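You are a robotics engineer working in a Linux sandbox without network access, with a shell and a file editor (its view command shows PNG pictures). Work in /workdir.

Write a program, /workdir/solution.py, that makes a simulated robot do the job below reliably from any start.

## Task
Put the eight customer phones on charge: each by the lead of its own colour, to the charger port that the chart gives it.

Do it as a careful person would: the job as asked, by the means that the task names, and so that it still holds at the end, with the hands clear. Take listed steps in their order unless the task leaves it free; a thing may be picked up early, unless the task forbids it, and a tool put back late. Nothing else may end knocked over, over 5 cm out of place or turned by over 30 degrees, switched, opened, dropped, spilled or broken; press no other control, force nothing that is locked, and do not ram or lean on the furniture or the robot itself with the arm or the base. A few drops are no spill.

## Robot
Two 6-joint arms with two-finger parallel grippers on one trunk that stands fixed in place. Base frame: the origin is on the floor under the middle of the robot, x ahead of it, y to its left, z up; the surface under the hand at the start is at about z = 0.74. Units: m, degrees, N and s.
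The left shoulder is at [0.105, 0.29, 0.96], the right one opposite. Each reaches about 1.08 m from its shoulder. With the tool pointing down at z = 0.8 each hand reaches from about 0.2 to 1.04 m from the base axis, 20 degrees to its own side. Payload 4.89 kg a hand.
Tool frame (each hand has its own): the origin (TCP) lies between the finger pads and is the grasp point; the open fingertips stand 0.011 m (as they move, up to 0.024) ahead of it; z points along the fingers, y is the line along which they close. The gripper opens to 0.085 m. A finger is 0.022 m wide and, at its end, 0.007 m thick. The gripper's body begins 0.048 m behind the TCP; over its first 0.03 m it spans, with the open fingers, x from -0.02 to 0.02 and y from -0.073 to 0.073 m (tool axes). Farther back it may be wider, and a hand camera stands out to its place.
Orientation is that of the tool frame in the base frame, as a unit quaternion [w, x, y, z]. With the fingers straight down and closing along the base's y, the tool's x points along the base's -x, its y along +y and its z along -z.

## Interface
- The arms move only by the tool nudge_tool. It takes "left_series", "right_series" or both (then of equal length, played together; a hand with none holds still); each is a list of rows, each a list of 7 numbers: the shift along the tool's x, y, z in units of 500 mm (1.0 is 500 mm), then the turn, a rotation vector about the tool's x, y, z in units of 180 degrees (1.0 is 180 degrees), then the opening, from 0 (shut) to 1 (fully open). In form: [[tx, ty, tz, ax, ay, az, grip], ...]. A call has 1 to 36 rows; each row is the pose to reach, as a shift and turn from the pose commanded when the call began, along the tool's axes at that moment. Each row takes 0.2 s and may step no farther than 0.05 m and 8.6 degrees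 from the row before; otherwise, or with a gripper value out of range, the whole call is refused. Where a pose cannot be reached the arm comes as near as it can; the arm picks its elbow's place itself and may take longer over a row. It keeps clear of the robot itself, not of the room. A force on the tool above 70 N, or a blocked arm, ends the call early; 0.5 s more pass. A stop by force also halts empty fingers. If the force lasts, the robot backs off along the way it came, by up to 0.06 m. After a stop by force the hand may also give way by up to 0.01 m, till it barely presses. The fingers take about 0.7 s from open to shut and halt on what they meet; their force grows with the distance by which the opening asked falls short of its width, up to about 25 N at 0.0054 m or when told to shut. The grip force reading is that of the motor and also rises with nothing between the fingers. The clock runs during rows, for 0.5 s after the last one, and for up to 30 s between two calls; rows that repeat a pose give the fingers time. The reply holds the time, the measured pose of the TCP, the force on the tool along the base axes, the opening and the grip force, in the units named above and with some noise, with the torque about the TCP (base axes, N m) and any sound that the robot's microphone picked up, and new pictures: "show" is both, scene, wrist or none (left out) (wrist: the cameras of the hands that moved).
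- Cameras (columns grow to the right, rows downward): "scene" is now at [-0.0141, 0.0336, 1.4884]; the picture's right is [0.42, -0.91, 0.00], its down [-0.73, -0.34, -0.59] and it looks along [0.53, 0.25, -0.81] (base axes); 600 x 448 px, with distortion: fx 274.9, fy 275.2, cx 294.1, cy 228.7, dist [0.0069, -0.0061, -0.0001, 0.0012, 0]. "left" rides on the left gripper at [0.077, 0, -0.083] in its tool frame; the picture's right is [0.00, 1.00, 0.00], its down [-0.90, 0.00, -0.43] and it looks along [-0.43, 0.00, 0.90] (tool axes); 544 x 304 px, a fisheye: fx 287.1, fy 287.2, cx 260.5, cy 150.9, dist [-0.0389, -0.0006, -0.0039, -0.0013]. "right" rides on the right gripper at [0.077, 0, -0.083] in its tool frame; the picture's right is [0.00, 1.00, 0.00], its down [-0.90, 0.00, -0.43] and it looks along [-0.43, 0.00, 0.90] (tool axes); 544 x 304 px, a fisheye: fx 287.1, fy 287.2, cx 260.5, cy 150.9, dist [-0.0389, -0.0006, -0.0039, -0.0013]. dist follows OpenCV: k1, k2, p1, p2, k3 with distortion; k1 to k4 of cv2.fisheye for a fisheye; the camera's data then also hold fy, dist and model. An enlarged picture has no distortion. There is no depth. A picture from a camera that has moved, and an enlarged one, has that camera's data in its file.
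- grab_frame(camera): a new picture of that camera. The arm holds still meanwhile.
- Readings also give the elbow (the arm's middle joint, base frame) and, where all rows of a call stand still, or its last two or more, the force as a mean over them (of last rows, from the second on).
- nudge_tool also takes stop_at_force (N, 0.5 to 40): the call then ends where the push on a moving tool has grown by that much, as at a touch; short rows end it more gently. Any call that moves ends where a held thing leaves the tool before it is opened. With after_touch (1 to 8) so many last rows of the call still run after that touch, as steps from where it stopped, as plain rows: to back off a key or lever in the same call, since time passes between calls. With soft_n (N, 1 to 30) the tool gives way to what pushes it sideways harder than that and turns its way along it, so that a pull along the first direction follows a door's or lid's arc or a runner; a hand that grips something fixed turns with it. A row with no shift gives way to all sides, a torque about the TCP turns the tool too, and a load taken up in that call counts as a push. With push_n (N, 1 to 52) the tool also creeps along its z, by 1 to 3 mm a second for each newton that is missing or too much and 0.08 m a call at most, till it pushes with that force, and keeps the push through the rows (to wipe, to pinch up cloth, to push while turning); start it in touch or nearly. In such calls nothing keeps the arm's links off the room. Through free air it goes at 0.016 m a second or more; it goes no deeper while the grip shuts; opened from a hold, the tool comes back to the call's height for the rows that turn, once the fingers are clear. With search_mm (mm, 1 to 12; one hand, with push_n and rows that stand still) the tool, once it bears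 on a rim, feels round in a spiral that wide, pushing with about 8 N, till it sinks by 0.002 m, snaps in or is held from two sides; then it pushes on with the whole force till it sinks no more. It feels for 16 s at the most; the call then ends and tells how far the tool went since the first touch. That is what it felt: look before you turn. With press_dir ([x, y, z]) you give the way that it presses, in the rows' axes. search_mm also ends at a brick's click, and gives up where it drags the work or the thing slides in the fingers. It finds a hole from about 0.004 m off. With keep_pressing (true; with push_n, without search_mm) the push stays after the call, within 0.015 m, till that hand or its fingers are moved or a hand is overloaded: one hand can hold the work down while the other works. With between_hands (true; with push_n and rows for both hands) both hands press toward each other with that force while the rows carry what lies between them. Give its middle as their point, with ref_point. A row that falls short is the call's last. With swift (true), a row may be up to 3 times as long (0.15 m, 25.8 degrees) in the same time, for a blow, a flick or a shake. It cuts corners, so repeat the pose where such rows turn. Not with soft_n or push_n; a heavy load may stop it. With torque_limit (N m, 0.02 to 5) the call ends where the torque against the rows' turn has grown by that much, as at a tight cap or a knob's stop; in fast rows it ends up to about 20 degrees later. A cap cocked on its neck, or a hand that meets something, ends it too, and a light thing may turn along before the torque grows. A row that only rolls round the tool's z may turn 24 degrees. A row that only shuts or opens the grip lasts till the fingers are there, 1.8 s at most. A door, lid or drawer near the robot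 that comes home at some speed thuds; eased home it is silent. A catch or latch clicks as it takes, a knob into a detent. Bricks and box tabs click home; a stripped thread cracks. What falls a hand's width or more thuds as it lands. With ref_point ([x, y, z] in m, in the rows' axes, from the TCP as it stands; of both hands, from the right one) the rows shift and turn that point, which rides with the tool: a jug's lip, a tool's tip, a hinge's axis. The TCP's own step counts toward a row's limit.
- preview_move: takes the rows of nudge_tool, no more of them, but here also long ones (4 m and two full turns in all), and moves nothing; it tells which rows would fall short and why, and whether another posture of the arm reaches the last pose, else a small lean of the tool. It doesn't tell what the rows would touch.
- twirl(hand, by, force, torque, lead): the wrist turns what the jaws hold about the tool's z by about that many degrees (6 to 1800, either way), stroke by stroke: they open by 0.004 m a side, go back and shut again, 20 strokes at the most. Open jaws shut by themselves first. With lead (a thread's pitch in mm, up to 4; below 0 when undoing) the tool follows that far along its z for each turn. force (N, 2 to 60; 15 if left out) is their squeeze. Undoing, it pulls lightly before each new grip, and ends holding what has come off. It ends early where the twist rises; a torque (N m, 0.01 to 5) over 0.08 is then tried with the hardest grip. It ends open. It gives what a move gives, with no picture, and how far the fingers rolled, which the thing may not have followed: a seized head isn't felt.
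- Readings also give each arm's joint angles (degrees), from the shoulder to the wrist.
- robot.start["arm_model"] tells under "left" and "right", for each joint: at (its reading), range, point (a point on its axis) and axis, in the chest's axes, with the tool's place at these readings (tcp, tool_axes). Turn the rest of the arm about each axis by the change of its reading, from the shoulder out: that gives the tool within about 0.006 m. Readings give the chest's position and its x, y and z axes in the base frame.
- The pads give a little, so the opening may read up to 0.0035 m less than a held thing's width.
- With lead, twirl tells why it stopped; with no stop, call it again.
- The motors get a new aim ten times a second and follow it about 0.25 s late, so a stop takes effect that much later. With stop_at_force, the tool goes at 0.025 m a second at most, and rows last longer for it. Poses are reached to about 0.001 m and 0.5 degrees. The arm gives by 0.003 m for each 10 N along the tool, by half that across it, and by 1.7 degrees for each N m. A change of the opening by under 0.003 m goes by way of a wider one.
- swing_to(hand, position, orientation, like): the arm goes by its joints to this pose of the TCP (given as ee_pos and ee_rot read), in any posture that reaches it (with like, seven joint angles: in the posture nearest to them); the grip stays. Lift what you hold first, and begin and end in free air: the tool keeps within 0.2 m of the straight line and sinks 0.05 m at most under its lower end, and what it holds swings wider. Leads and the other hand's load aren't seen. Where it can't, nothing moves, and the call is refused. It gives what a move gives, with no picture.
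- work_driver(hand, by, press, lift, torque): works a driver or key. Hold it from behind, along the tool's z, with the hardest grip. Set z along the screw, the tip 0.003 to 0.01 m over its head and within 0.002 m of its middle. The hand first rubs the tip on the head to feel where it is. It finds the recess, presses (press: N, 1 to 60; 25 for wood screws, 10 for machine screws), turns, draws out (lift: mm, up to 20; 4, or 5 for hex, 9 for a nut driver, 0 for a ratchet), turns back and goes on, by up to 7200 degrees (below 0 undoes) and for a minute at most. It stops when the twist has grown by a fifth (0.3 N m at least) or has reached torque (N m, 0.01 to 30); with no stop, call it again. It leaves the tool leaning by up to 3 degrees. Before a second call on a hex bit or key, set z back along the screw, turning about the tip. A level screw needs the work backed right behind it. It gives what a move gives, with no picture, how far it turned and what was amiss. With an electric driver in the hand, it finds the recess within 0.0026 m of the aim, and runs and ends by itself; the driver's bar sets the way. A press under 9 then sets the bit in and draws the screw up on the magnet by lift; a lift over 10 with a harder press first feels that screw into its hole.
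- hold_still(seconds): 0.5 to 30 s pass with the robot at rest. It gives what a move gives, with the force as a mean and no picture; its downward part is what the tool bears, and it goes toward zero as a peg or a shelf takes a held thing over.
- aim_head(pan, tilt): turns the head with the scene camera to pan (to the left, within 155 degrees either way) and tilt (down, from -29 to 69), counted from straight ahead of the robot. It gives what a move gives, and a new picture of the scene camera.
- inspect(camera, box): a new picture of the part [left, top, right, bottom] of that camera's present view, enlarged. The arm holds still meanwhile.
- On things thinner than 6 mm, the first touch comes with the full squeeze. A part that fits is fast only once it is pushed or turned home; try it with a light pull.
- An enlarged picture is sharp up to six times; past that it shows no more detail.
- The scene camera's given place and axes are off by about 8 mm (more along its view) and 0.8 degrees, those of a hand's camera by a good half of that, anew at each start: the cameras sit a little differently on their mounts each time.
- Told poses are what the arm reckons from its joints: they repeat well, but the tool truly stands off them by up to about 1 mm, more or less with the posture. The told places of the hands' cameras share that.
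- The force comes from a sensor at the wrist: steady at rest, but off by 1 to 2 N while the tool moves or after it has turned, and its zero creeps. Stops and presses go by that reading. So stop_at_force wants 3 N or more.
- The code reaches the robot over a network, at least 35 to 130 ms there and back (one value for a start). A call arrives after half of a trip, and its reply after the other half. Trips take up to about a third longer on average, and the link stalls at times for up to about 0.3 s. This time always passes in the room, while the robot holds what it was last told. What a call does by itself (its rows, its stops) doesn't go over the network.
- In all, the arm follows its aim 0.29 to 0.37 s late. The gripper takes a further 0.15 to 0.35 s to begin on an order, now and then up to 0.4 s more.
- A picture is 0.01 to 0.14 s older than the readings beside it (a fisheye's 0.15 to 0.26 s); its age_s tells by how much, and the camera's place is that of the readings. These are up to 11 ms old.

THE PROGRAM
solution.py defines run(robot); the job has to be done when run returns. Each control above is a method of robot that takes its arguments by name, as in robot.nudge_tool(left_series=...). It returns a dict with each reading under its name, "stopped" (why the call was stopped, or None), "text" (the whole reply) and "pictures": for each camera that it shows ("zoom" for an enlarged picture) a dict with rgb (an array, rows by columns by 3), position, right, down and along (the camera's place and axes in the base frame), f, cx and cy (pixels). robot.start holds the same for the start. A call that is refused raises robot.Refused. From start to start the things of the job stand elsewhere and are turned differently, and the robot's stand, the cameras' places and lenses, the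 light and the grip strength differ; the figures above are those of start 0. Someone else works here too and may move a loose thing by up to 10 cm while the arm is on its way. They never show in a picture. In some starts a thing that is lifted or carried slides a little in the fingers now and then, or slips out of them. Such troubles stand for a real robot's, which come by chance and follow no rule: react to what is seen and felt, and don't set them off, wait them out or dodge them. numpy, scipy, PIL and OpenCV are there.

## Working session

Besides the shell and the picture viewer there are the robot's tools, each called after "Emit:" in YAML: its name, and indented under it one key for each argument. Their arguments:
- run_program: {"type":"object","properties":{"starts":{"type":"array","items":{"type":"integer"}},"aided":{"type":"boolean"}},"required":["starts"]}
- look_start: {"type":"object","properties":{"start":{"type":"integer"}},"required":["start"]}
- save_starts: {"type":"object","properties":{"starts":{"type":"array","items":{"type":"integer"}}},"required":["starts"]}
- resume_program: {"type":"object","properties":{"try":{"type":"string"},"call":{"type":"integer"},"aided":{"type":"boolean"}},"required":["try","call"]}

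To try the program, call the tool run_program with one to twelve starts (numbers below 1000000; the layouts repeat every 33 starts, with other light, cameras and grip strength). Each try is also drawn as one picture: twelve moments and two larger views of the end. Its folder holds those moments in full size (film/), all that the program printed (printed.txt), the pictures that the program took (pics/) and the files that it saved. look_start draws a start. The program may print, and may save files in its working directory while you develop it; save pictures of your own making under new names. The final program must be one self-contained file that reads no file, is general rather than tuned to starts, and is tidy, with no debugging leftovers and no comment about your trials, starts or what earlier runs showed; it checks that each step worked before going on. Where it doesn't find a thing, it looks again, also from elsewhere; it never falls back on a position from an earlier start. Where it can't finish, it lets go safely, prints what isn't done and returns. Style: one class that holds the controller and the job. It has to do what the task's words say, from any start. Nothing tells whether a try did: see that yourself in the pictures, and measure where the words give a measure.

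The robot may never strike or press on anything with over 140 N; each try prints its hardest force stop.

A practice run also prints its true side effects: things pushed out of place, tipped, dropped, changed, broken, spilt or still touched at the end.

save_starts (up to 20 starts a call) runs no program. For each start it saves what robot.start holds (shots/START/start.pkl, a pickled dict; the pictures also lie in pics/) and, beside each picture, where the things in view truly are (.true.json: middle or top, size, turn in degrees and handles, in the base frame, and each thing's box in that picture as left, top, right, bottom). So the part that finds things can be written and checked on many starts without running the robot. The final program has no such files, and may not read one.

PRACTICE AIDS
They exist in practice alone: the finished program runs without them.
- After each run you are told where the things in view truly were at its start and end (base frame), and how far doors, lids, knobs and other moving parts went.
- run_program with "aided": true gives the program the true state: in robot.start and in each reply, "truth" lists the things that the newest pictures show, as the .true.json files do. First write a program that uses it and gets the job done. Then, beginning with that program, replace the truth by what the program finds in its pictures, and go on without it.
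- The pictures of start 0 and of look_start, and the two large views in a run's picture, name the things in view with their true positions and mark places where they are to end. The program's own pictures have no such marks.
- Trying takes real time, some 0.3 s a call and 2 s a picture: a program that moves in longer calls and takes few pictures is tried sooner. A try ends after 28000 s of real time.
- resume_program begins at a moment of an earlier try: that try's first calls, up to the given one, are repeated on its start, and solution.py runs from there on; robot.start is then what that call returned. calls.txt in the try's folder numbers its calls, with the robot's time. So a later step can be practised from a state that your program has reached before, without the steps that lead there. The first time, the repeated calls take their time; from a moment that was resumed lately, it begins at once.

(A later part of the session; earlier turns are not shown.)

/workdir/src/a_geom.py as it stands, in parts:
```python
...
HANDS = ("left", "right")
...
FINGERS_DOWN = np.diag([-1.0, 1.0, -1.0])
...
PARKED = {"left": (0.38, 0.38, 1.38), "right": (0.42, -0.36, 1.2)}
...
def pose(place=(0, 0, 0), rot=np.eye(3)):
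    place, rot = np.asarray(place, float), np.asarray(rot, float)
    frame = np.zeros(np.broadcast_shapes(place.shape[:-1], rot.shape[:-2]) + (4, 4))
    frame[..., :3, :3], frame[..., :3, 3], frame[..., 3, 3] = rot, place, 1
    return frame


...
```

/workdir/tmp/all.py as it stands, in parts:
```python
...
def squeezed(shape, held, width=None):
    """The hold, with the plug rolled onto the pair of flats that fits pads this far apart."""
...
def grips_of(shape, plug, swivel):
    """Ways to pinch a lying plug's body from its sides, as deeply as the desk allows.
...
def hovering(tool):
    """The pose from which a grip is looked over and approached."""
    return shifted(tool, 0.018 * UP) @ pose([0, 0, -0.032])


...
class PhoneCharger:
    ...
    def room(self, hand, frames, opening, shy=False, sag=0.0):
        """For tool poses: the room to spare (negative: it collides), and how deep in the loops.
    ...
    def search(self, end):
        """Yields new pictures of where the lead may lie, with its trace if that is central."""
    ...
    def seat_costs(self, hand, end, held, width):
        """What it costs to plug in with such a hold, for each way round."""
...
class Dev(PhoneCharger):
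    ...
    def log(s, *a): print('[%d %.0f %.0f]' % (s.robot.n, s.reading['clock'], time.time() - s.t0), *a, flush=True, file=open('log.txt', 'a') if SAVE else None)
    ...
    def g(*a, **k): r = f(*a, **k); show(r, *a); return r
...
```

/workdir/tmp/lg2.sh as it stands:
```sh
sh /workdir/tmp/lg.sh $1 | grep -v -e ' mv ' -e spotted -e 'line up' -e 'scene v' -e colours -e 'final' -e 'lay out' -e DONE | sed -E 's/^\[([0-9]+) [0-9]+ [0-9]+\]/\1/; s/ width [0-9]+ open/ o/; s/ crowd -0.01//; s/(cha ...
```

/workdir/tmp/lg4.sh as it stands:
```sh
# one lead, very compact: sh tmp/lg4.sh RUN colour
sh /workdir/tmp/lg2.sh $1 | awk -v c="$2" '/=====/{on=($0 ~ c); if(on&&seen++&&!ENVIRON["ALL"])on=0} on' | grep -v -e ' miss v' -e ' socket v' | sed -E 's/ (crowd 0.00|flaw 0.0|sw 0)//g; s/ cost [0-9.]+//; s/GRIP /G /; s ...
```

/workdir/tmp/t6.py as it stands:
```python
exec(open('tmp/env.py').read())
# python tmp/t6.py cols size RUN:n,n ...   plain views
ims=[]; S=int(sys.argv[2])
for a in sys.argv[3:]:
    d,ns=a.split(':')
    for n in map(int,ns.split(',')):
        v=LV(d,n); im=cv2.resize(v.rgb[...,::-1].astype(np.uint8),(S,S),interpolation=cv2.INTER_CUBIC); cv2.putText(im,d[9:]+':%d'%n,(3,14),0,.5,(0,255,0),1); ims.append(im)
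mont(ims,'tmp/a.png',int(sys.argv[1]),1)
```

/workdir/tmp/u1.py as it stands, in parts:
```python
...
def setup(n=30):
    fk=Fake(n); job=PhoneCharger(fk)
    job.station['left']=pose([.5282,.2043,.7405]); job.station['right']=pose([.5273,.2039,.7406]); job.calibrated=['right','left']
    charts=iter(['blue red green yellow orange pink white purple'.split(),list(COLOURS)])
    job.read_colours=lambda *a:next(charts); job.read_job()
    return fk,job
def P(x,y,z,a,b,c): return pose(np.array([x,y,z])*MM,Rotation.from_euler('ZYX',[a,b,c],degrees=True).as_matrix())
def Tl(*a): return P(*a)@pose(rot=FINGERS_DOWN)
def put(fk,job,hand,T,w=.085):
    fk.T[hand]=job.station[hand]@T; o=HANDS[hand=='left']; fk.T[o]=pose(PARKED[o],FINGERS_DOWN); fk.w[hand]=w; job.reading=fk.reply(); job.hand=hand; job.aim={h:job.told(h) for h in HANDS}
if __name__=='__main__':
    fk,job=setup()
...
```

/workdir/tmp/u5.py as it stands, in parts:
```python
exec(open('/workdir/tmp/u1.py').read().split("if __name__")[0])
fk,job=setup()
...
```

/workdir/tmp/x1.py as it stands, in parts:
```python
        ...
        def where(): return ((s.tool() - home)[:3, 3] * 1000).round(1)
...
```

```bash
cd /workdir && grep -n -e pop -e "leant" -e blocked runs/032_start418/log.txt | cut -c1-200; ALL=1 sh tmp/lg4.sh 032_start418 pink | cut -c1-170 | grep -v RELEASE | head -24; ALL=1 sh tmp/lg4.sh 032_start418 orange | awk '$1>700' | cut -c1-230 | grep -v '^[0-9]* RELEASE [^;]*$' | head -50; grep "scene v" runs/032_start418/log.txt | tail -5
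```

```text
829:[666 1371 2577]   mv l 16 (-167.3 -46.3 300.9 | 63 18 -15) err [-0.   0.7  1.3] F [-4.  -2.   1.2] w 85.2 heard: pop
847:[679 1393 2619] CHECK pops 1
897:[728 1470 2800] CHECK pops 0
1160:[944 1914 3631] CHECK pops 0
1416:[1163 2335 4313]   mv l 6 (108.7 -63.3 165.2 | 86 -27 -1) err [ 0.3 -0.4 -0.8] F [-0.5 -0.2 -0.4] w 9.2 heard: pop
1515:[1214 2432 4454] CHECK pops 0
581 ===== pink
585 m144 (132 -152 4.4 | 133 -1 -1) .87 ; G None
589 m146 (136 -163 4.9 | 144 9 -69) .24 ; G None ; sv [ .12 -.24] 147 ; GRIP None ; GRIP None ; sv [ .19 -.21] 148 ; GRIP None ; GRIP cable left d0 s79 x1 k0 ; sv [-.13 -
610 m151 (-89 -67 4.3 | 113 0 -1) .95 ; G d0 s96 x1 k-1
625 m154 (-160 -167 5.6 | 111 5 -31) .90
627 m155 (-160 -167 5.9 | 111 5 -31) .91 ; G d0 s85 x1 flaw .6 k-36
640 m157 (-228 -12 3.4 | 116 18 -1) .91 ; G d1 s42 x1 k-1
647 hv158 .95 ; F6(-21)
657 hv160 .82 ; T5(1.9) ; sv [-.19 -.08] 161
671 m163 (-106 -82 5.4 | 163 -0 -36) .98 ; G d0 s85 x1 flaw .1 k-36
679 CHECK pops 1
692 seen .93 .96 1.00 1.00 1.00 1.00 .98 1.00 1.00 1.00 .00 .93 1.00 1.00 1.00 1.00 v173 ; sv [-.19 .] 174
698 m176 (-113 -21 8.6 | 169 -7 -59) .96 ; G d0 s102 x1 k-50
712 m179 (-156 -67 8.4 | -168 -8 -49) .96
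714 m180 (-156 -67 8.4 | -168 -8 -49) .96 ; G d1 s72 x1 flaw .5 k-49
720 hv181 .92 ; T2(-1.7)
724 FLUSH pink phone (-1.7 .1 -.7 | -.2 .3 .4) (-1.5 .3 -.2 | .1 -.1 1.2)
728 CHECK pops 0
740 seen .72 .76 1.00 1.00 1.00 .93 .99 1.00 1.00 1.00 1.00 1.00 1.00 .97 1.00 1.00 v191
944 ===== pink
944 CHECK pops 0
962 seen 1.00 1.00 1.00 1.00 1.00 .93 1.00 1.00 1.00 .83 1.00 .96 1.00 1.00 1.00 1.00 v252
1214 ===== pink
1214 CHECK pops 0
742 ===== orange ; sv [ . -.02] 193
748 m195 (-62 1.8 3.7 | 136 18 -1) .94 ; G d0 s108 x1 k-1
752 TROUBLE no free way for the arm
761 m197 (-101 -43 4.0 | -173 4 0) .89 ; G d0 s85 x1 k0
773 m199 (-32 -197 7.0 | -136 17 49) .95
775 m200 (-32 -197 6.9 | -136 17 48) .95 ; G d0 s85 x1 k48
787 m202 (-52 -158 8.5 | -169 27 58) .93 ; G d0 s85 x1 k50
799 m204 (-78 -90 7.0 | 164 23 45) .97
801 m205 (-78 -90 7.1 | 164 23 45) .97 ; G d0 s85 x1 k45
813 m207 (-23 -184 6.5 | -144 2 69) .48 ; G None ; sv [-.02 -.19] 208 ; sv [ .01 -.16] 209
821 m211 (-21 -176 8.8 | -158 33 53) .93
823 m212 (-21 -176 8.8 | -158 32 53) .94 ; G d0 s85 x1 k50
835 m214 (-52 -145 8.4 | -180 28 48) .95
837 m215 (-52 -145 8.4 | -180 28 48) .95 ; G d0 s85 x1 k48
849 m217 (-77 -44 5.8 | 150 8 -163) .92
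851 m218 (-77 -44 5.7 | 150 9 -161) .93 ; G d0 s96 x1 flaw 1.7 k-169
863 m220 (1.7 -206 7.1 | -132 18 46) .85
865 m221 (1.7 -206 7.1 | -132 18 46) .89 ; G d0 s90 x1 crowd .04 k46
877 m223 (-50 26 6.0 | 112 0 3) .52 ; G None ; sv [-.05 .04] 224
883 m226 (-51 27 5.2 | 120 13 10) .95 ; G d0 s102 x1 flaw 5.0 k10 sw 50
895 m228 (-109 -93 6.4 | -162 1 24) .95 ; G d0 s85 x1 flaw 3.1 k24
907 m230 (23 -198 8.5 | -132 29 43) .75
909 m231 (23 -198 8.4 | -132 29 43) .80 ; G d0 s85 x1 crowd .02 k43
921 m233 (-70 -41 4.2 | 148 9 5) .94
923 m234 (-70 -41 4.3 | 148 9 5) .95 ; G d0 s96 x1 k5
935 m236 (-78 .2 4.1 | 146 4 1) .97 ; G d0 s96 x1 flaw .1 k1
964 ===== orange
968 m255 (-97 -89 4.8 | -166 -0 8) .94 ; G d0 s90 x1 flaw .5 k8
980 m257 (-4.4 -222 6.3 | -124 12 37) .94 ; G d0 s85 x1 k37
992 m259 (-46 22 4.5 | 115 10 7) .93
994 m260 (-46 22 4.5 | 115 10 7) .93 ; G d0 s125 x1 flaw 6.0 k7 sw 60
1006 m262 (-101 -41 4.2 | 179 -0 -0) .95 ; G d0 s90 x1 flaw .5 k-0
1018 m264 (-34 -198 5.9 | -136 14 27) .94
1020 m265 (-34 -197 5.9 | -136 14 27) .95 ; G d0 s79 x1 k36
1032 m267 (-47 -138 5.1 | -173 6 17) .59
1034 m268 (-47 -138 5.1 | -173 6 17) .00 ; G None ; sv [-.05 -.14] 269 ; sv [ .02 -.15] 270 ; sv [-.08 -.24] 271 ; sv [-.08 -.24] 272 ; sv [ .19 -.23] 273 ; sv [ .19 -.23] 274 ; sv [.25 . .
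1058 m280 (-4.0 -152 5.0 | -165 0 90) .00 ; G None
1058 UNPLUG
1061 TROUBLE the fingers did not close on it ; sv [ .11 -.07] 281
1069 m283 (-11 -156 5.8 | -178 20 16) .88
1071 m284 (-12 -156 5.8 | -178 20 18) .88 ; G d0 s125 x-1 flaw 6.6 k18 sw 50
1083 m286 (2.5 -221 6.3 | -128 12 38) .90 ; G d0 s85 x-1 flaw 1.5 k38 sw -15
1095 m288 (-54 -132 4.4 | -176 14 5) .94
1097 m289 (-54 -132 4.6 | -176 14 6) .93 ; G d0 s113 x-1 k6
1109 m291 (-84 -91 4.5 | 170 11 12) .94
1111 m292 (-84 -91 4.6 | 170 10 13) .95 ; G d0 s108 x-1 flaw .1 k11
1123 m294 (-74 -142 5.5 | -170 14 24) .93
1125 m295 (-74 -142 5.6 | -170 14 25) .89 ; G d0 s79 x-1 k36 ; GRIP None ; sv [-.04 .06] 296 ; sv [-.03 .13] 297 ; sv [.19 .21] 298 ; sv [.19 .21] 299 ; sv [.25 .]
1158 m307 (-23 156 5.0 | 73 0 90) .00 ; G None
1158 UNPLUG
[944 1914 3631] scene v237
[964 1928 3670] scene v253
[1214 2432 4454] scene v330
[1221 2442 4466] scene v334
[1291 2601 4742] final scene v352
```

```bash
cd /workdir && for f in runs/02[1-9]_*/log.txt runs/03*/log.txt; do awk -v f=$f '/=====/{c=$NF} /GRIP/{g=$5" "$7$8} /UNPLUG/{u=NR} /heard: .*pop/{ if(!u||NR-u>16){ n++; if(n==1){print substr(f,6,12),c,g; print "    ",substr(p,1,120); print "    ",substr($0,1,140)}} } / mv /{p=$0}' $f; done | sed -E 's/err \[[^]]*\] //; s/\[([0-9]+) [0-9]+ [0-9]+\] +mv/\1/'; ls -d runs/02[1-9]_* runs/03* | wc -l
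```

```text
021_start268 pink phone direct1
     524 l 7 (87.0 -118.9 170.3 | 6 -72 -2) F [ 0.6 -4.   7.3] w 8.4 
     525 l 6 (87.7 -117.5 180.7 | 4 -72 -0) F [ 0.4 -0.2 -0.6] w 8.4 heard: pop
021_start269 red phone direct1
     123 l 3 (-175.3 128.7 33.7 | 126 -23 47) F [ 0.1  0.  11.3] w 10.9 
     124 l 1 (-175.2 128.8 33.8 | 126 -23 48) F [-4.9  3.4  7.3] w 27.5 heard: pop
032_start411 yellow charger direct0
     201 l 25 (100.1 180.2 76.2 | -60 -11 -0) F [ 0.  -2.3 -6. ] w 31.1 
     203 l 2 (94.3 191.8 41.4 | -68 -6 -0) F [-0.9  1.3 -3.8] w 21.3 heard: pop
032_start418 pink charger direct1
     665 l 5 (-102.1 -36.0 171.6 | -3 -46 -1) F [ 5.2  1.3 -1.6] w 23.6 
     666 l 16 (-167.3 -46.3 300.9 | 63 18 -15) F [-4.  -2.   1.2] w 85.2 heard: pop
95
```

```bash
cd /workdir && sed -n 805,830p runs/032_start418/log.txt | cut -c1-175; cat > tmp/u6.py <<'EOF'
exec(open('/workdir/tmp/u1.py').read().split("if __name__")[0])
fk,job=setup()
for e in job.ends: e.seated=True
end=job.ends[10]; end.seated=None
for sx,sy in ((.528,.254),(.628,.204),(.578,.354)):
  for h in HANDS: job.station[h]=pose([sx,sy,.7405])
  for hand in HANDS:
    put(fk,job,hand,np.linalg.inv(job.station[hand])@pose(PARKED[hand],FINGERS_DOWN))
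    for roll in (0,48):
     for side in (1,-1):
      gs=[g for g in grips_of(end.shape,P(-100,-40,4.5+2.5*(roll>0),180,0,roll),0) if g.side==side and g.slope<100]
      print(sx,hand,roll,side,' '.join('%d:%.0f'%(g.slope,job.seat_costs(hand,end,squeezed(end.shape,g.held),g.width).min()) for g in gs))
EOF
python tmp/u6.py; sed -n '/^def tool_balls/,/^def box_distance/p' src/a_geom.py
```

```text
[643 1294 2325] landing 190
[644 1295 2328]   mv l 3 (-212.2 -46.3 74.6 | -63 30 0) err [ 0.1 -0.2  0.3] F [-0.9 -0.3 -0.7] w 16.8 
[646 1304 2349]   mv l 37 (-43.1 -43.6 119.2 | -0 -42 -0) err [-1.   1.  -0.4] F [0.3 0.7 0.1] w 17.2 
[647 1304 2350] hold v158 (0.3 -0.1 -0.1 | 0.8 -1.2 -0.8) 0.95 0.95 n1
[648 1306 2356]   mv l 5 (-17.4 -45.5 101.2 | 1 -43 -1) err [ 0.4 -0.7  0.3] F [-0.2  1.4  0.5] w 17.2 
[649 1308 2363]   mv l 15 (-17.6 -45.4 100.3 | 1 -43 -1) err [ 0.  -1.1 18.3] F [-0.1 -1.   2.8] w 17.2 stopped in row 8 (left hand): the force on the tool changed by as much 
[650 1310 2367]   mv l 3 (-18.3 -44.1 100.7 | 1 -43 -1) err [-0.7  0.2  1.3] F [ 0.  -1.8  4.4] w 17.2 
[651 1327 2434]   mv l 3 (-16.5 -49.8 96.8 | 5 -45 -1) err [ 1.1 -5.5 -2.6] F [ 3.4 -1.7  7.1] w 16.8 the left tool went since the first touch: [0.0017, -0.0055, -0.0038]
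[652 1328 2438]   mv l 1 (-17.1 -49.4 96.9 | 5 -44 -1) err [-0.6  0.4 -2.5] F [1.6 0.1 4.1] w 16.8 
[653 1329 2443]   mv l 4 (-17.2 -50.1 110.9 | 5 -44 -1) err [-0.7 -0.3 -0.5] F [-0.5  0.3  0. ] w 16.8 
[653 1329 2443] PUSH False calls 6 (-21.7 4.1 -1.0 | -3.7 0.9 -0.1)
[654 1329 2445] miss v159
[655 1334 2460]   mv l 18 (-17.9 -44.7 99.9 | 1 -43 -1) err [-0.1  0.1 -0. ] F [0.6 0.5 0.3] w 16.8 
[656 1335 2465]   mv l 4 (-42.2 -44.4 119.1 | 1 -43 -1) err [ 0.6  0.2 -0.4] F [ 1.  -0.1  0.2] w 16.8 
[657 1335 2467] hold v160 (-0.9 0.0 -0.7 | -1.1 2.3 0.2) 0.71 0.82 n21
[658 1337 2475]   mv l 5 (-16.1 -43.7 100.9 | 0 -41 -1) err [0.  0.8 0.2] F [0.4 0.3 0.1] w 16.8 
[659 1340 2484]   mv l 16 (-15.7 -46.0 97.9 | -0 -41 -1) err [-0.  -0.8 16.1] F [ 0.9 -0.6  1.6] w 16.8 stopped in row 10 (left hand): the force on the tool changed by as much
[660 1341 2488]   mv l 3 (-15.5 -45.2 98.7 | -0 -40 -1) err [ 0.2 -0.  -0.5] F [ 0.  -0.3 -0.3] w 16.8 
[661 1359 2546]   mv l 3 (-19.8 -42.7 89.5 | -1 -41 -2) err [-4.2  2.5 -9.7] F [-3.2 -1.7 10.6] w 16.8 the left tool went since the first touch: [-0.0036, 0.0022, -0.0065]
[662 1362 2555]   mv l 13 (-19.5 -43.7 87.1 | -1 -42 -1) err [ 0.3 -1.  16.6] F [-3.  -1.2  3.9] w 16.8 heard: snap stopped in row 12 (left hand): the force on the tool change
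[662 1362 2555] PUSH True calls 5 (1.9 -0.1 2.9 | 1.5 1.0 0.5)
[663 1364 2561]   mv l 1 (-19.6 -44.0 87.4 | -1 -42 -1) err [-0.1 -0.3  0.3] F [ 0.1 -1.7  0.7] w 23.6 
[664 1365 2565]   mv l 3 (-45.3 -41.7 116.3 | -1 -42 -1) err [ 0.8  0.4 -0.6] F [1.6 0.2 0.3] w 24.0 
[665 1367 2570]   mv l 5 (-102.1 -36.0 171.6 | -3 -46 -1) err [-0.1  0.6 -0.9] F [ 5.2  1.3 -1.6] w 23.6 
[666 1371 2577]   mv l 16 (-167.3 -46.3 300.9 | 63 18 -15) err [-0.   0.7  1.3] F [-4.  -2.   1.2] w 85.2 heard: pop
[667 1371 2579] survey [-0.19 -0.08  0.  ] 161
0.528 left 0 1 30:0 35:0 42:0 50:0 58:0 65:inf 72:inf 79:inf 85:inf 90:inf 96:inf
0.528 left 0 -1 30:35 35:35 42:37 50:inf 58:inf 65:inf 72:inf 79:inf 85:inf 90:inf 96:inf
0.528 left 48 1 30:inf 35:inf 42:inf 50:inf 58:inf 65:inf 72:inf 79:inf 85:inf 90:inf 96:inf
0.528 left 48 -1 30:inf 35:inf 42:inf 50:inf 58:inf 65:inf 72:inf 79:inf 85:inf 90:inf 96:inf
0.528 right 0 1 30:inf 35:inf 42:inf 50:inf 58:inf 65:inf 72:inf 79:inf 85:inf 90:inf 96:inf
0.528 right 0 -1 30:inf 35:inf 42:inf 50:inf 58:inf 65:inf 72:inf 79:inf 85:inf 90:inf 96:inf
0.528 right 48 1 30:inf 35:inf 42:inf 50:inf 58:inf 65:inf 72:inf 79:inf 85:inf 90:inf 96:inf
0.528 right 48 -1 30:inf 35:inf 42:inf 50:inf 58:inf 65:inf 72:inf 79:inf 85:inf 90:inf 96:inf
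0.628 left 0 1 30:0 35:0 42:0 50:0 58:0 65:inf 72:inf 79:inf 85:inf 90:inf 96:inf
0.628 left 0 -1 30:1 35:1 42:0 50:0 58:14 65:inf 72:inf 79:inf 85:inf 90:inf 96:inf
0.628 left 48 1 30:inf 35:inf 42:inf 50:inf 58:inf 65:inf 72:inf 79:inf 85:inf 90:inf 96:inf
0.628 left 48 -1 30:inf 35:inf 42:inf 50:inf 58:inf 65:inf 72:inf 79:inf 85:inf 90:inf 96:inf
0.628 right 0 1 30:0 35:29 42:inf 50:inf 58:inf 65:35 72:inf 79:inf 85:inf 90:inf 96:inf
0.628 right 0 -1 30:1 35:29 42:inf 50:inf 58:inf 65:35 72:inf 79:inf 85:inf 90:inf 96:inf
0.628 right 48 1 30:inf 35:inf 42:inf 50:inf 58:inf 65:inf 72:inf 79:inf 85:inf 90:inf 96:inf
0.628 right 48 -1 30:inf 35:inf 42:inf 50:inf 58:inf 65:inf 72:inf 79:inf 85:inf 90:inf 96:inf
0.578 left 0 1 30:0 35:0 42:0 50:0 58:0 65:inf 72:inf 79:inf 85:inf 90:inf 96:inf
0.578 left 0 -1 30:32 35:32 42:34 50:inf 58:inf 65:inf 72:inf 79:inf 85:inf 90:inf 96:inf
0.578 left 48 1 30:inf 35:inf 42:inf 50:inf 58:inf 65:inf 72:inf 79:inf 85:inf 90:inf 96:inf
0.578 left 48 -1 30:inf 35:inf 42:inf 50:inf 58:inf 65:inf 72:inf 79:inf 85:inf 90:inf 96:inf
0.578 right 0 1 30:inf 35:inf 42:inf 50:inf 58:inf 65:inf 72:inf 79:inf 85:inf 90:inf 96:inf
0.578 right 0 -1 30:inf 35:inf 42:inf 50:inf 58:inf 65:inf 72:inf 79:inf 85:inf 90:inf 96:inf
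0.578 right 48 1 30:inf 35:inf 42:inf 50:inf 58:inf 65:inf 72:inf 79:inf 85:inf 90:inf 96:inf
0.578 right 48 -1 30:inf 35:inf 42:inf 50:inf 58:inf 65:inf 72:inf 79:inf 85:inf 90:inf 96:inf
def tool_balls(opening):
    """Balls (x, y, z, radius) that cover the gripper and its camera; 20 for the pads first."""
    half = opening / 2
    balls = [(x, side * (half + 0.0035), z, 0.0045)
             for x, side, z in product((-0.007, 0.007), (-1, 1), np.linspace(0.0185, -0.01, 5))]
    for side in (-1, 1):
        balls += [(0, side * (half + 0.017), -0.026, 0.016),
                  (0, side * (0.040 + half / 3), -0.048, 0.019),
                  (0, side * (0.045 + half / 4), -0.068, 0.020), (0, side * 0.020, -0.060, 0.021),
                  (0, side * 0.022, -0.088, 0.028)]
    balls += [(0, 0, z, 0.041) for z in (-0.108, -0.135, -0.165, -0.195, -0.225)]
    balls += [(0, 0, -0.255, 0.050), (0.083, 0, -0.094, 0.020), (0.055, 0, -0.108, 0.012),
              (-0.042, 0, -0.085, 0.021), (-0.042, 0, -0.100, 0.021)]
    return np.array(balls)


def arm_balls(hand, joints):
    """Centres and radii of balls that cover the arm.

    8 stand for the wrist, 7 the forearm, 3 the elbow, 10 the upper arm, the rest the wrist's caps.
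    """
    q1, q2, q3, q4 = np.moveaxis(joints[..., :4], -1, 0)
    base = spin(2, q1)
    side = base[..., 1]
    upper, fore, ahead = ((base @ spin(1, q))[..., 2]
                          for q in (q2, q2 + q3, q2 + q3 - q4 + np.pi / 2))
    elbow = UPPER_ARM * upper + 0.007 * side
    wrist = elbow + FOREARM * fore
    balls = [(wrist + s * side, 0.044) for s in (-0.018, 0.02, 0.055, 0.09)]
    balls += [(wrist + 0.127 * side + s * ahead, 0.044) for s in (-0.018, 0.02, 0.05, 0.08)]
    balls += [(elbow + s * fore, 0.044) for s in np.linspace(0.06, 0.35, 7)]
    balls += [(elbow + s * side, 0.062) for s in (0.015, 0.08, 0.145)]
    balls += [(0.138 * side + s * upper, 0.062) for s in np.linspace(0, 0.36, 6)]
    balls += [(0.07 * side, 0.065)] + [(0 * side - s * UP, 0.11) for s in (0, 0.07, 0.14)]
    balls += [(wrist - 0.022 * side, 0.053)]
    across = np.cross(side, ahead)
    caps = (wrist - 0.068 * side, ahead), (wrist + 0.127 * side - 0.066 * ahead, side)
    balls += [(middle + 0.042 * (np.cos(angle) * across + np.sin(angle) * axis), 2 * MM)
              for (middle, axis), angle in product(caps, np.radians(range(0, 360, 30)))]
    centres = np.stack([centre for centre, _ in balls], -2) + ARM_BASE
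    return centres @ MIRROR if hand == "left" else centres, np.array([r for _, r in balls])


def box_distance(points, boxes):
```

```bash
cd /workdir && python tmp/t6.py 4 400 032_start418:158,159,160,164,167,192,195,197
```

```text
(no output)
```

View /workdir/tmp/a.png

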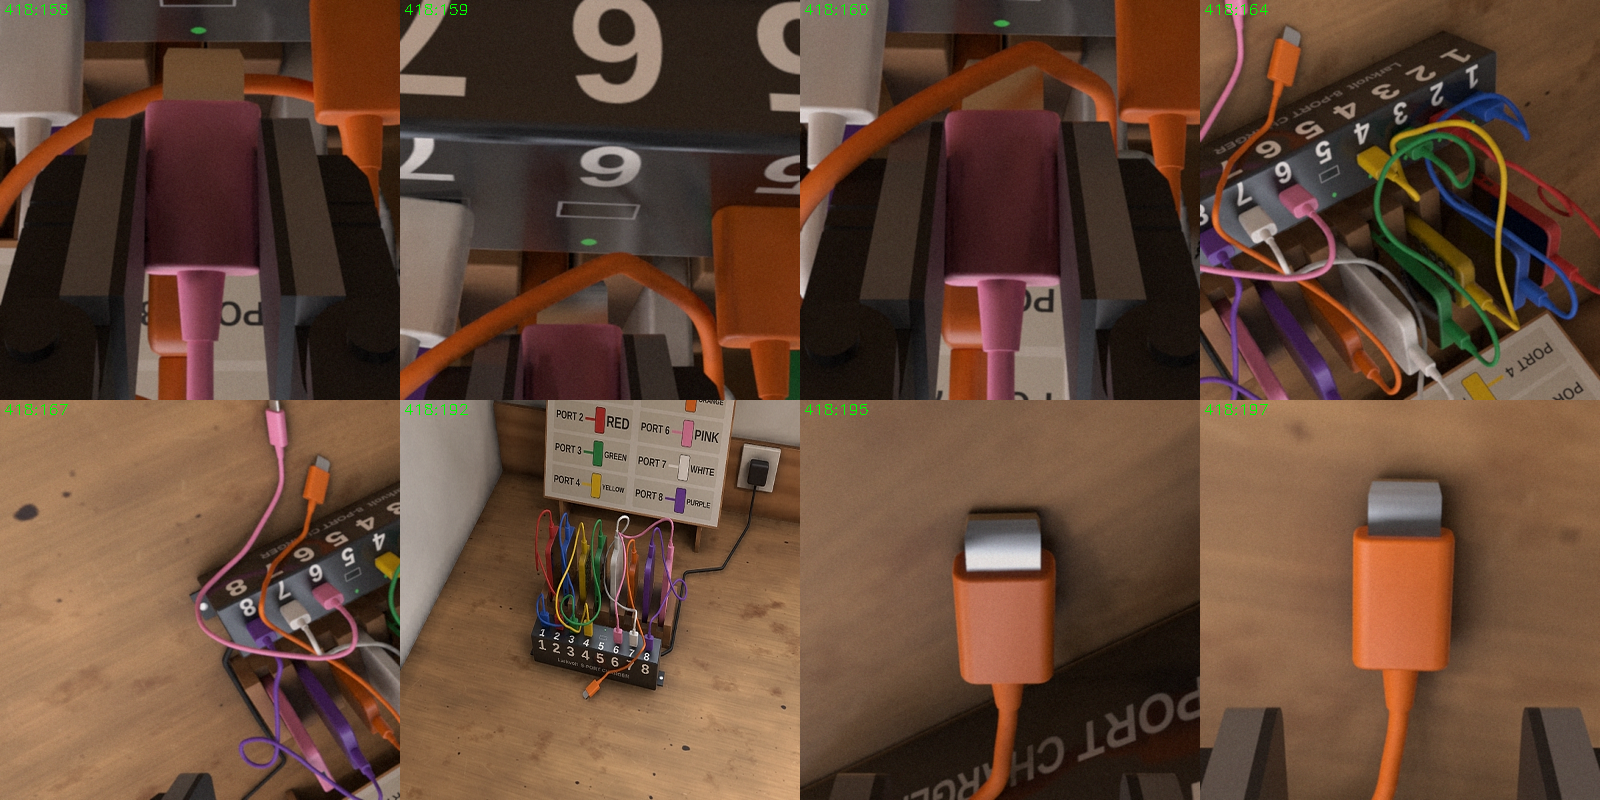

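```bash
cd /workdir && f() { awk -v a=$2 -v b=$3 '{n=substr($1,2)+0; if(n>=a&&n<=b)print}' runs/$1/log.txt | grep -v spotted | sed -E 's/err \[[^]]*\] //; s/^\[([0-9]+) [0-9]+ [0-9]+\] */\1 /; s/stopped in row/S/; s/stops so far: 1//' | cut -c1-130; echo; }; f 032_start411 115 126; f 032_start411 652 667;  f 032_start418 1058 1062; f 032_start418 1158 1180; f 032_start418 1279 1291; grep -B6 "no free" runs/032_start414/log.txt | cut -c1-140
```

```text
115 hold v42 (0.4 -0.1 0.3 | -13.4 -0.6 -0.5) 0.91 0.91 n3
116 mv l 6 (-16.3 112.8 101.3 | -27 -36 -0) F [ 0.9 -3.5 -3.8] w 16.4 
117 mv l 16 (-14.8 113.6 98.3 | -27 -36 -0) F [0.  0.6 1.3] w 14.0 S 11 (left hand): the force on the tool changed by as much as w
118 mv l 3 (-14.6 113.7 99.6 | -27 -35 -0) F [-0.1  1.  -0.5] w 14.0 
119 mv l 3 (-15.1 120.4 96.6 | -26 -37 -1) F [-4.5  3.2  8.5] w 8.8 the left tool went since the first touch: [0.0, 0.0066, -0.001
120 mv l 1 (-14.3 119.7 97.4 | -26 -37 -1) F [-0.3  0.5  0. ] w 8.8 
121 mv l 4 (-15.4 120.3 113.3 | -26 -37 -1) F [-0.6  0.6 -0.6] w 8.8 
121 PUSH False calls 6 (-23.3 -6.7 -1.2 | -1.0 1.0 0.9)
122 miss v43
123 mv l 18 (-15.5 113.2 100.6 | -27 -36 0) F [-0.1 -0.1 -0.3] w 8.8 
124 mv l 4 (-37.2 124.3 119.9 | -27 -36 0) F [ 0.7  0.1 -0.2] w 8.8 
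125 hold v44 (-2.5 0.0 0.2 | -62.2 -1.7 -1.8) 0.40 0.94 n5
125 TROUBLE RuntimeError: no free way for the arm
125 lay out

652 measured [182, 183] (-162.6 -25.1 5.6 | -62 0 114) 0.94
652 GRIP phone left direct 0 slope 85 side -1 width 10 open 24 crowd 0.00 flaw 3.9 skew 114 sw 0 cost 11.0
653 mv l 2 (-169.5 -11.7 40.4 | -62 -5 0) F [-0.8 -0.6 -3.7] w 24.5 
654 mv l 4 (-169.2 -11.8 24.7 | -62 -5 0) F [-0.1 -0.1 -3.8] w 24.5 
655 mv l 1 (-169.2 -11.8 25.5 | -62 -5 0) F [-0.5  0.1 -1.7] w 10.5 
655 lay out
656 mv l 3 (-170.6 -9.4 73.9 | -62 -5 0) F [-0.2 -0.4 -4.2] w 10.5 
658 mv l 40 (-185.1 49.1 39.6 | 166 -3 53) F [-2.4  5.6  1.5] w 10.5 
659 mv l 2 (-186.4 48.5 30.4 | 167 -3 53) F [-1.1  5.8  1.4] w 10.5 
659 RELEASE (-203.5 35.9 19.1 | 171 -0 -180)
660 mv l 1 (-186.5 48.4 29.8 | 166 -3 53) F [-0.9  5.2  1.1] w 22.7 
661 mv l 3 (-180.3 73.4 67.1 | 167 -3 53) F [-3.5  6.6 -0.3] w 24.8 
662 mv l 15 (-171.3 111.4 290.5 | 93 24 11) F [ 1.2  3.7 -2.2] w 84.7 
663 survey [-0.19  0.04  0.  ] 184
663 line up red phone (-28.9 101.5 5.0 | -19 0 90)
664 mv l 22 (-75.6 14.1 104.9 | -23 -20 -5) F [ 0.   0.7 -1.9] w 32.9 
666 mv l 6 (-61.5 112.3 72.4 | -19 -25 -0) F [ 0.2  0.5 -1.2] w 28.7 
667 measured [185, 186] (-28.9 101.5 5.0 | -19 0 90) 0.00
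667 GRIP None

1058 measured [279, 280] (-4.0 -152.7 5.0 | -165 0 90) 0.00
1058 GRIP None
1058 UNPLUG
1059 mv l 16 (108.2 -83.2 188.2 | 86 -27 -1) F [-4.4 -1.5  2.1] w 14.8 
1060 mv l 6 (107.9 -65.2 152.8 | 86 -27 -0) F [-4.1 -1.8  2.1] w 15.2 
1061 mv l 1 (108.2 -65.2 152.1 | 86 -27 -0) F [-3.9 -1.7  1.3] w 12.8 
1061 TROUBLE RuntimeError: the fingers did not close on it
1062 mv l 1 (108.2 -65.2 152.3 | 86 -27 -0) F [-4.2 -1.5  1.4] w 17.2 

1158 measured [306, 307] (-23.1 156.5 5.0 | 73 0 90) 0.00
1158 GRIP None
1158 UNPLUG
1159 mv l 31 (108.5 -83.0 187.6 | 86 -27 -1) F [-4.4 -1.7  0.9] w 15.2 
1160 mv l 5 (108.5 -65.5 153.4 | 86 -27 -1) F [-4.  -2.6  3.1] w 15.2 
1161 mv l 1 (108.4 -65.4 153.0 | 86 -27 -1) F [-4.5 -1.6  3.1] w 9.2 
1162 mv l 7 (108.4 -64.4 153.0 | 86 -27 -1) F [ 0.5 -0.5  0.8] w 9.2 S 5 (left hand): the force on the tool changed by as much as 
1163 mv l 6 (108.7 -63.3 165.2 | 86 -27 -1) F [-0.5 -0.2 -0.4] w 9.2 heard: pop
1164 mv l 8 (108.8 -73.6 164.8 | 86 -27 -1) F [0.4 1.5 1.5] w 9.2 
1165 mv l 6 (108.5 -75.3 177.9 | 86 -27 -1) F [ 0.5  0.2 -0.3] w 9.2 
1166 mv l 3 (108.2 -65.0 177.1 | 86 -27 -1) F [0.5 0.3 0.4] w 9.2 
1167 mv l 2 (109.2 -64.7 212.0 | 86 -27 -0) F [ 0.1  0.3 -0.3] w 9.2 
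1167 lay out
1167 TROUBLE RuntimeError: there is no room to lay it out
1167 lay out
1167 lay out
1167 lay out
1167 RELEASE (110.4 -49.4 180.3 | -123 90 12)
1168 mv l 1 (109.1 -64.8 212.5 | 86 -27 -0) F [ 0.1  0.4 -0.5] w 16.8 
1169 mv l 3 (108.1 -78.5 258.3 | 86 -27 -0) F [0.7 0.5 0. ] w 17.2 
1170 mv l 10 (112.3 -28.3 302.3 | 100 12 8) F [-1.5 -1.   1.3] w 85.2 
1171 survey [ 0.11 -0.06  0.  ] 308
1172 mv l 9 (-76.6 99.9 302.6 | 95 12 16) F [-1.8 -1.5  0.9] w 85.2 
1173 survey [-0.08  0.08  0.  ] 309
1173 line up orange charger (-35.2 67.5 5.0 | -4 0 90)
1174 mv l 11 (-108.4 73.4 103.2 | 54 -16 20) F [0.7 0.  0.5] w 33.6 
1176 mv l 13 (-64.4 69.6 74.7 | -4 -18 0) F [4.  0.4 0.2] w 23.6 
1177 measured [310, 311] (-36.9 66.9 8.3 | -0 12 83) 0.74
1177 measured [310, 311] (-38.8 68.1 11.3 | 0 10 9) 0.44
1178 mv l 7 (-84.3 67.0 66.7 | 0 -43 -0) F [5.2 1.  0.2] w 23.6 
1179 measured [310, 311, 312] (-36.9 67.0 8.1 | -0 12 84) 0.54
1179 GRIP None
1179 GRIP None
1180 mv l 24 (212.2 47.2 299.0 | 130 18 -13) F [-1.2 -1.4  2.4] w 85.2 

1279 mv l 28 (109.8 -79.5 218.0 | 88 -30 0) F [-5.5 -0.3  0.4] w 10.4 
1280 hold v351 (1.0 -0.5 -1.9 | -0.2 0.5 -0.7) 0.78 0.87 n21
1281 mv l 14 (79.4 -57.9 218.1 | 14 -29 -1) F [-2.2 -0.3 -0.2] w 10.4 
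1282 mv l 6 (90.9 -54.7 161.9 | 14 -29 -1) F [-1.8  0.  -0.1] w 10.4 
1283 mv l 15 (92.1 -56.0 151.8 | 14 -30 -1) F [ 1.3  1.5 15.2] w 10.4 
1284 mv l 5 (92.1 -56.4 160.8 | 14 -30 -0) F [-1.   0.5 -1.4] w 10.4 
1285 mv l 7 (92.3 -58.2 161.3 | 14 -30 -0) F [-0.4  1.7 -0.3] w 10.4 S 6 (left hand): the force on the tool changed by as much as 
1286 mv l 8 (92.1 -51.1 161.4 | 14 -30 -1) F [ 0.2 -1.4 -0.1] w 10.4 S 8 (left hand): the force on the tool changed by as much as 
1287 mv l 10 (92.0 -55.9 152.3 | 14 -31 -1) F [ 0.4 -0.1  2.9] w 10.4 
1287 STICKS
1288 mv l 1 (91.8 -56.0 151.8 | 14 -31 -1) F [ 0.2 -0.3  1.4] w 14.0 
1289 mv l 1 (92.0 -56.0 155.8 | 14 -31 -1) F [ 0.  -0.3 -0.1] w 14.0 
1290 mv l 1 (92.0 -56.0 155.9 | 14 -31 -1) F [ 0.1 -0.4  0. ] w 10.4 
1290 TIMEOUT
1291 final scene v352
1291 END seated 15 pics 352 real 4742 lay:reph lay:blph lay:blph lay:blph MISS:grch lay:grph lay:grph lay:grph lay:grph lay:whph l

[51 64 109]   mv l 3 (216.9 112.2 75.0 | 82 11 -0) err [-0.2 -0.3  0.1] F [-4.1  6.6  2.2] w 17.3 
[53 75 131]   mv l 48 (-94.5 -25.4 36.4 | 95 11 0) err [ 0.7 -0.4  0.2] F [-3.8  7.4  2.5] w 16.7 
[54 76 134]   mv l 3 (-94.1 -25.5 26.7 | 95 11 0) err [ 1.1 -0.5  0.5] F [-4.5  7.3  2.8] w 16.7 
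[55 78 136]   mv l 1 (-94.1 -25.5 26.7 | 95 11 0) err [0. 0. 0.] F [-4.8  7.6  2.6] w 30.8 
[56 79 137]   mv l 3 (-95.8 -18.4 75.8 | 95 11 1) err [-0.3  0.5  0.2] F [-3.8  7.   2.7] w 30.8 
[56 79 137] line up red charger (-93.7 -43.2 4.5 | -85 0 0)
[56 79 137] TROUBLE RuntimeError: no free way for the arm
```

```bash
cd /workdir && cat > tmp/u7.py <<'EOF'
exec(open('/workdir/tmp/u1.py').read().split("if __name__")[0])
fk,job=setup()
for e in job.ends: e.seated=True
end=job.ends[10]; end.seated=None
for sx,sy in ((.628,.204),(.528,.254)):
  for h in HANDS: job.station[h]=pose([sx,sy,.7405])
  put(fk,job,'left',Tl(-150,0,300,90,0,0))
  print('station',sx,sy)
  for x in (-60,-80,-100,-120):
   for y in (-40,-160):
    row=[]
    for yaw in range(90,271,15):
      gs=[g for g in grips_of(end.shape,P(x,y,4.5,yaw,5,0),0) if g.slope<60]
      tools=np.array([g.tool for g in gs]); st=np.array([tools,hovering(tools)]); holds=np.array([g.held for g in gs]); best=(-99,'')
      for hand in HANDS:
        r=job.room(hand,st,.031,shy=True)[0].min(0); ok=job.seat_costs(hand,end,holds,.017).min(1)<7
        r=np.where(ok,r,-1); k=r.argmax(); best=max(best,(r[k]*1000,'%s%d%s'%(hand[0],gs[k].slope,'+-'[gs[k].side<0])))
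      row.append('%4s'%best[1] if best[0]>-2 else '%4.0f'%best[0])
    print('%5d%5d'%(x,y),*row)
  print(' '*10,*['%4d'%a for a in range(90,271,15)])
EOF
python tmp/u7.py;  python tmp/t6.py 4 400 032_start411:59,61,184,187
```

```text
station 0.628 0.204
  -60  -40  -19  -33  -46  -53  -66  -74  -84  -85  -75  -56  -46  -35  -19
  -60 -160 l42- l42+ l42- l42+ r30+  -14  -28  -28  -43  -56  -36  -32  -19
  -80  -40  -10  -15  -26  -33  -46  -67  -71  -67  -55  -36  -26  -15  -10
  -80 -160 l42- l42+ l42- l42+ r30+  -14  -18  -27  -43  -36  -16  -15  -10
 -100  -40 l50+ l58+   -7  -13  -35  -47  -51  -47  -35  -16   -7 l58+ l50+
 -100 -160 l42- l42+ l42- l42+ r30+   -4   -5  -21  -35  -16   -5 l58+ l50+
 -120  -40 l42- l42+ l58+ l58+  -15  -27  -31  -27  -15 l58+ l58+ l42+ l42-
 -120 -160 l42- l42+ l42- l42+ l42+ l58+ l58+  -11  -15 l58+ l58+ l42+ l42-
             90  105  120  135  150  165  180  195  210  225  240  255  270
station 0.528 0.254
  -60  -40  -19  -33  -46  -53  -66  -74  -84  -85  -75  -56  -46  -35  -19
  -60 -160 l42+ l42+ l42+ l42+ l30+  -14  -28  -28  -43  -56  -36  -32  -19
  -80  -40  -10  -15  -26  -33  -46  -67  -71  -67  -55  -36  -26  -15  -10
  -80 -160 l58+ l42+ l42+ l42+ l35+  -14  -18  -27  -43  -36  -16  -15  -10
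 -100  -40 l50+ l58+   -7  -13  -35  -47  -51  -47  -35  -16   -7 l58+ l50+
 -100 -160 l58+ l42+ l42+ l42+ l35+   -4   -5  -21  -35  -16   -5 l58+ l50+
 -120  -40 l42+ l42+ l58+ l58+  -15  -27  -31  -27  -15 l58+ l58+ l42+ l42+
 -120 -160 l58+ l35+ l42+ l42+ l42+ l58+ l58+  -11  -15 l58+ l58+ l42+ l42+
             90  105  120  135  150  165  180  195  210  225  240  255  270
```

View /workdir/tmp/a.png

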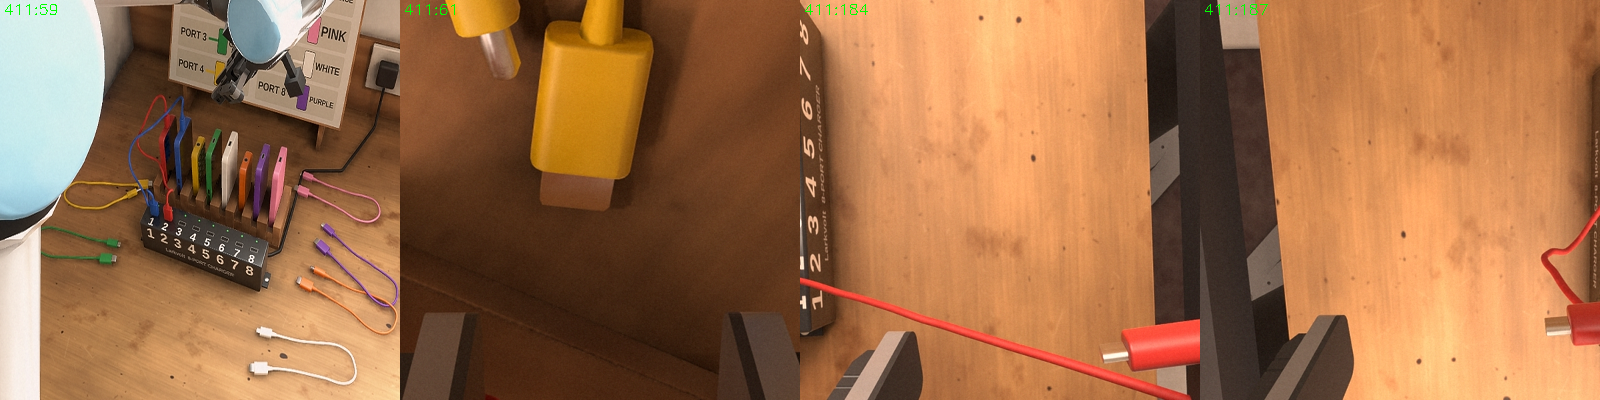

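```bash
cd /workdir && cat > tmp/s9.py <<'EOF'
import glob,re,numpy as np
from scipy.spatial.transform import Rotation
from collections import defaultdict
S=defaultdict(list)
for f in sorted(glob.glob('runs/0[23]*/log.txt')+glob.glob('runs/01[7-9]*/log.txt')):
    L=open(f).read().split('\n'); g=None
    for i,l in enumerate(L):
        if m:=re.search(r'GRIP (\w+) \w+ direct (\d).*skew (-?\d+)',l): g=m
        if l.endswith('lay out') and g:
            w=None
            for j in range(i+1,min(i+8,len(L))):
                if 'TROUBLE' in L[j]: break
                m=re.search(r'mv \w (\d+) \(.*\| (\S+) (\S+) (\S+)\).* w (\S+)',L[j])
                if not m: continue
                if m[1]=='1' and w and float(m[5])>w+4:
                    R=Rotation.from_euler('ZYX',[float(m[k]) for k in (2,3,4)],degrees=True).as_matrix(); b=abs(np.degrees(np.arcsin(R[2,1])))
                    n=next((x for x in L[j:] if 'GRIP' in x),''); m2=re.search(r'GRIP (\w+) \w+ direct (\d).*skew (-?\d+)',n)
                    k=abs((int(g[3])+90)%180-90)
                    S[g[1],'k>25' if k>25 else 'flat',int(b//15)*15].append('-' if not m2 else m2[2]); break
                w=float(m[5])
for k in sorted(S): print(k,len(S[k]),{c:S[k].count(c) for c in '10-'})
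EOF
python tmp/s9.py
```

```text
('cable', 'flat', 0) 17 {'1': 7, '0': 9, '-': 1}
('charger', 'flat', 0) 447 {'1': 404, '0': 38, '-': 5}
('charger', 'flat', 15) 1 {'1': 0, '0': 1, '-': 0}
('charger', 'k>25', 0) 16 {'1': 8, '0': 4, '-': 4}
('charger', 'k>25', 15) 2 {'1': 1, '0': 1, '-': 0}
('charger', 'k>25', 30) 33 {'1': 9, '0': 20, '-': 4}
('charger', 'k>25', 45) 9 {'1': 2, '0': 6, '-': 1}
('phone', 'flat', 0) 107 {'1': 75, '0': 26, '-': 6}
('phone', 'flat', 15) 2 {'1': 1, '0': 1, '-': 0}
('phone', 'flat', 30) 5 {'1': 2, '0': 3, '-': 0}
('phone', 'k>25', 0) 58 {'1': 25, '0': 26, '-': 7}
('phone', 'k>25', 15) 28 {'1': 19, '0': 5, '-': 4}
('phone', 'k>25', 30) 85 {'1': 40, '0': 43, '-': 2}
('phone', 'k>25', 45) 43 {'1': 21, '0': 16, '-': 6}
```

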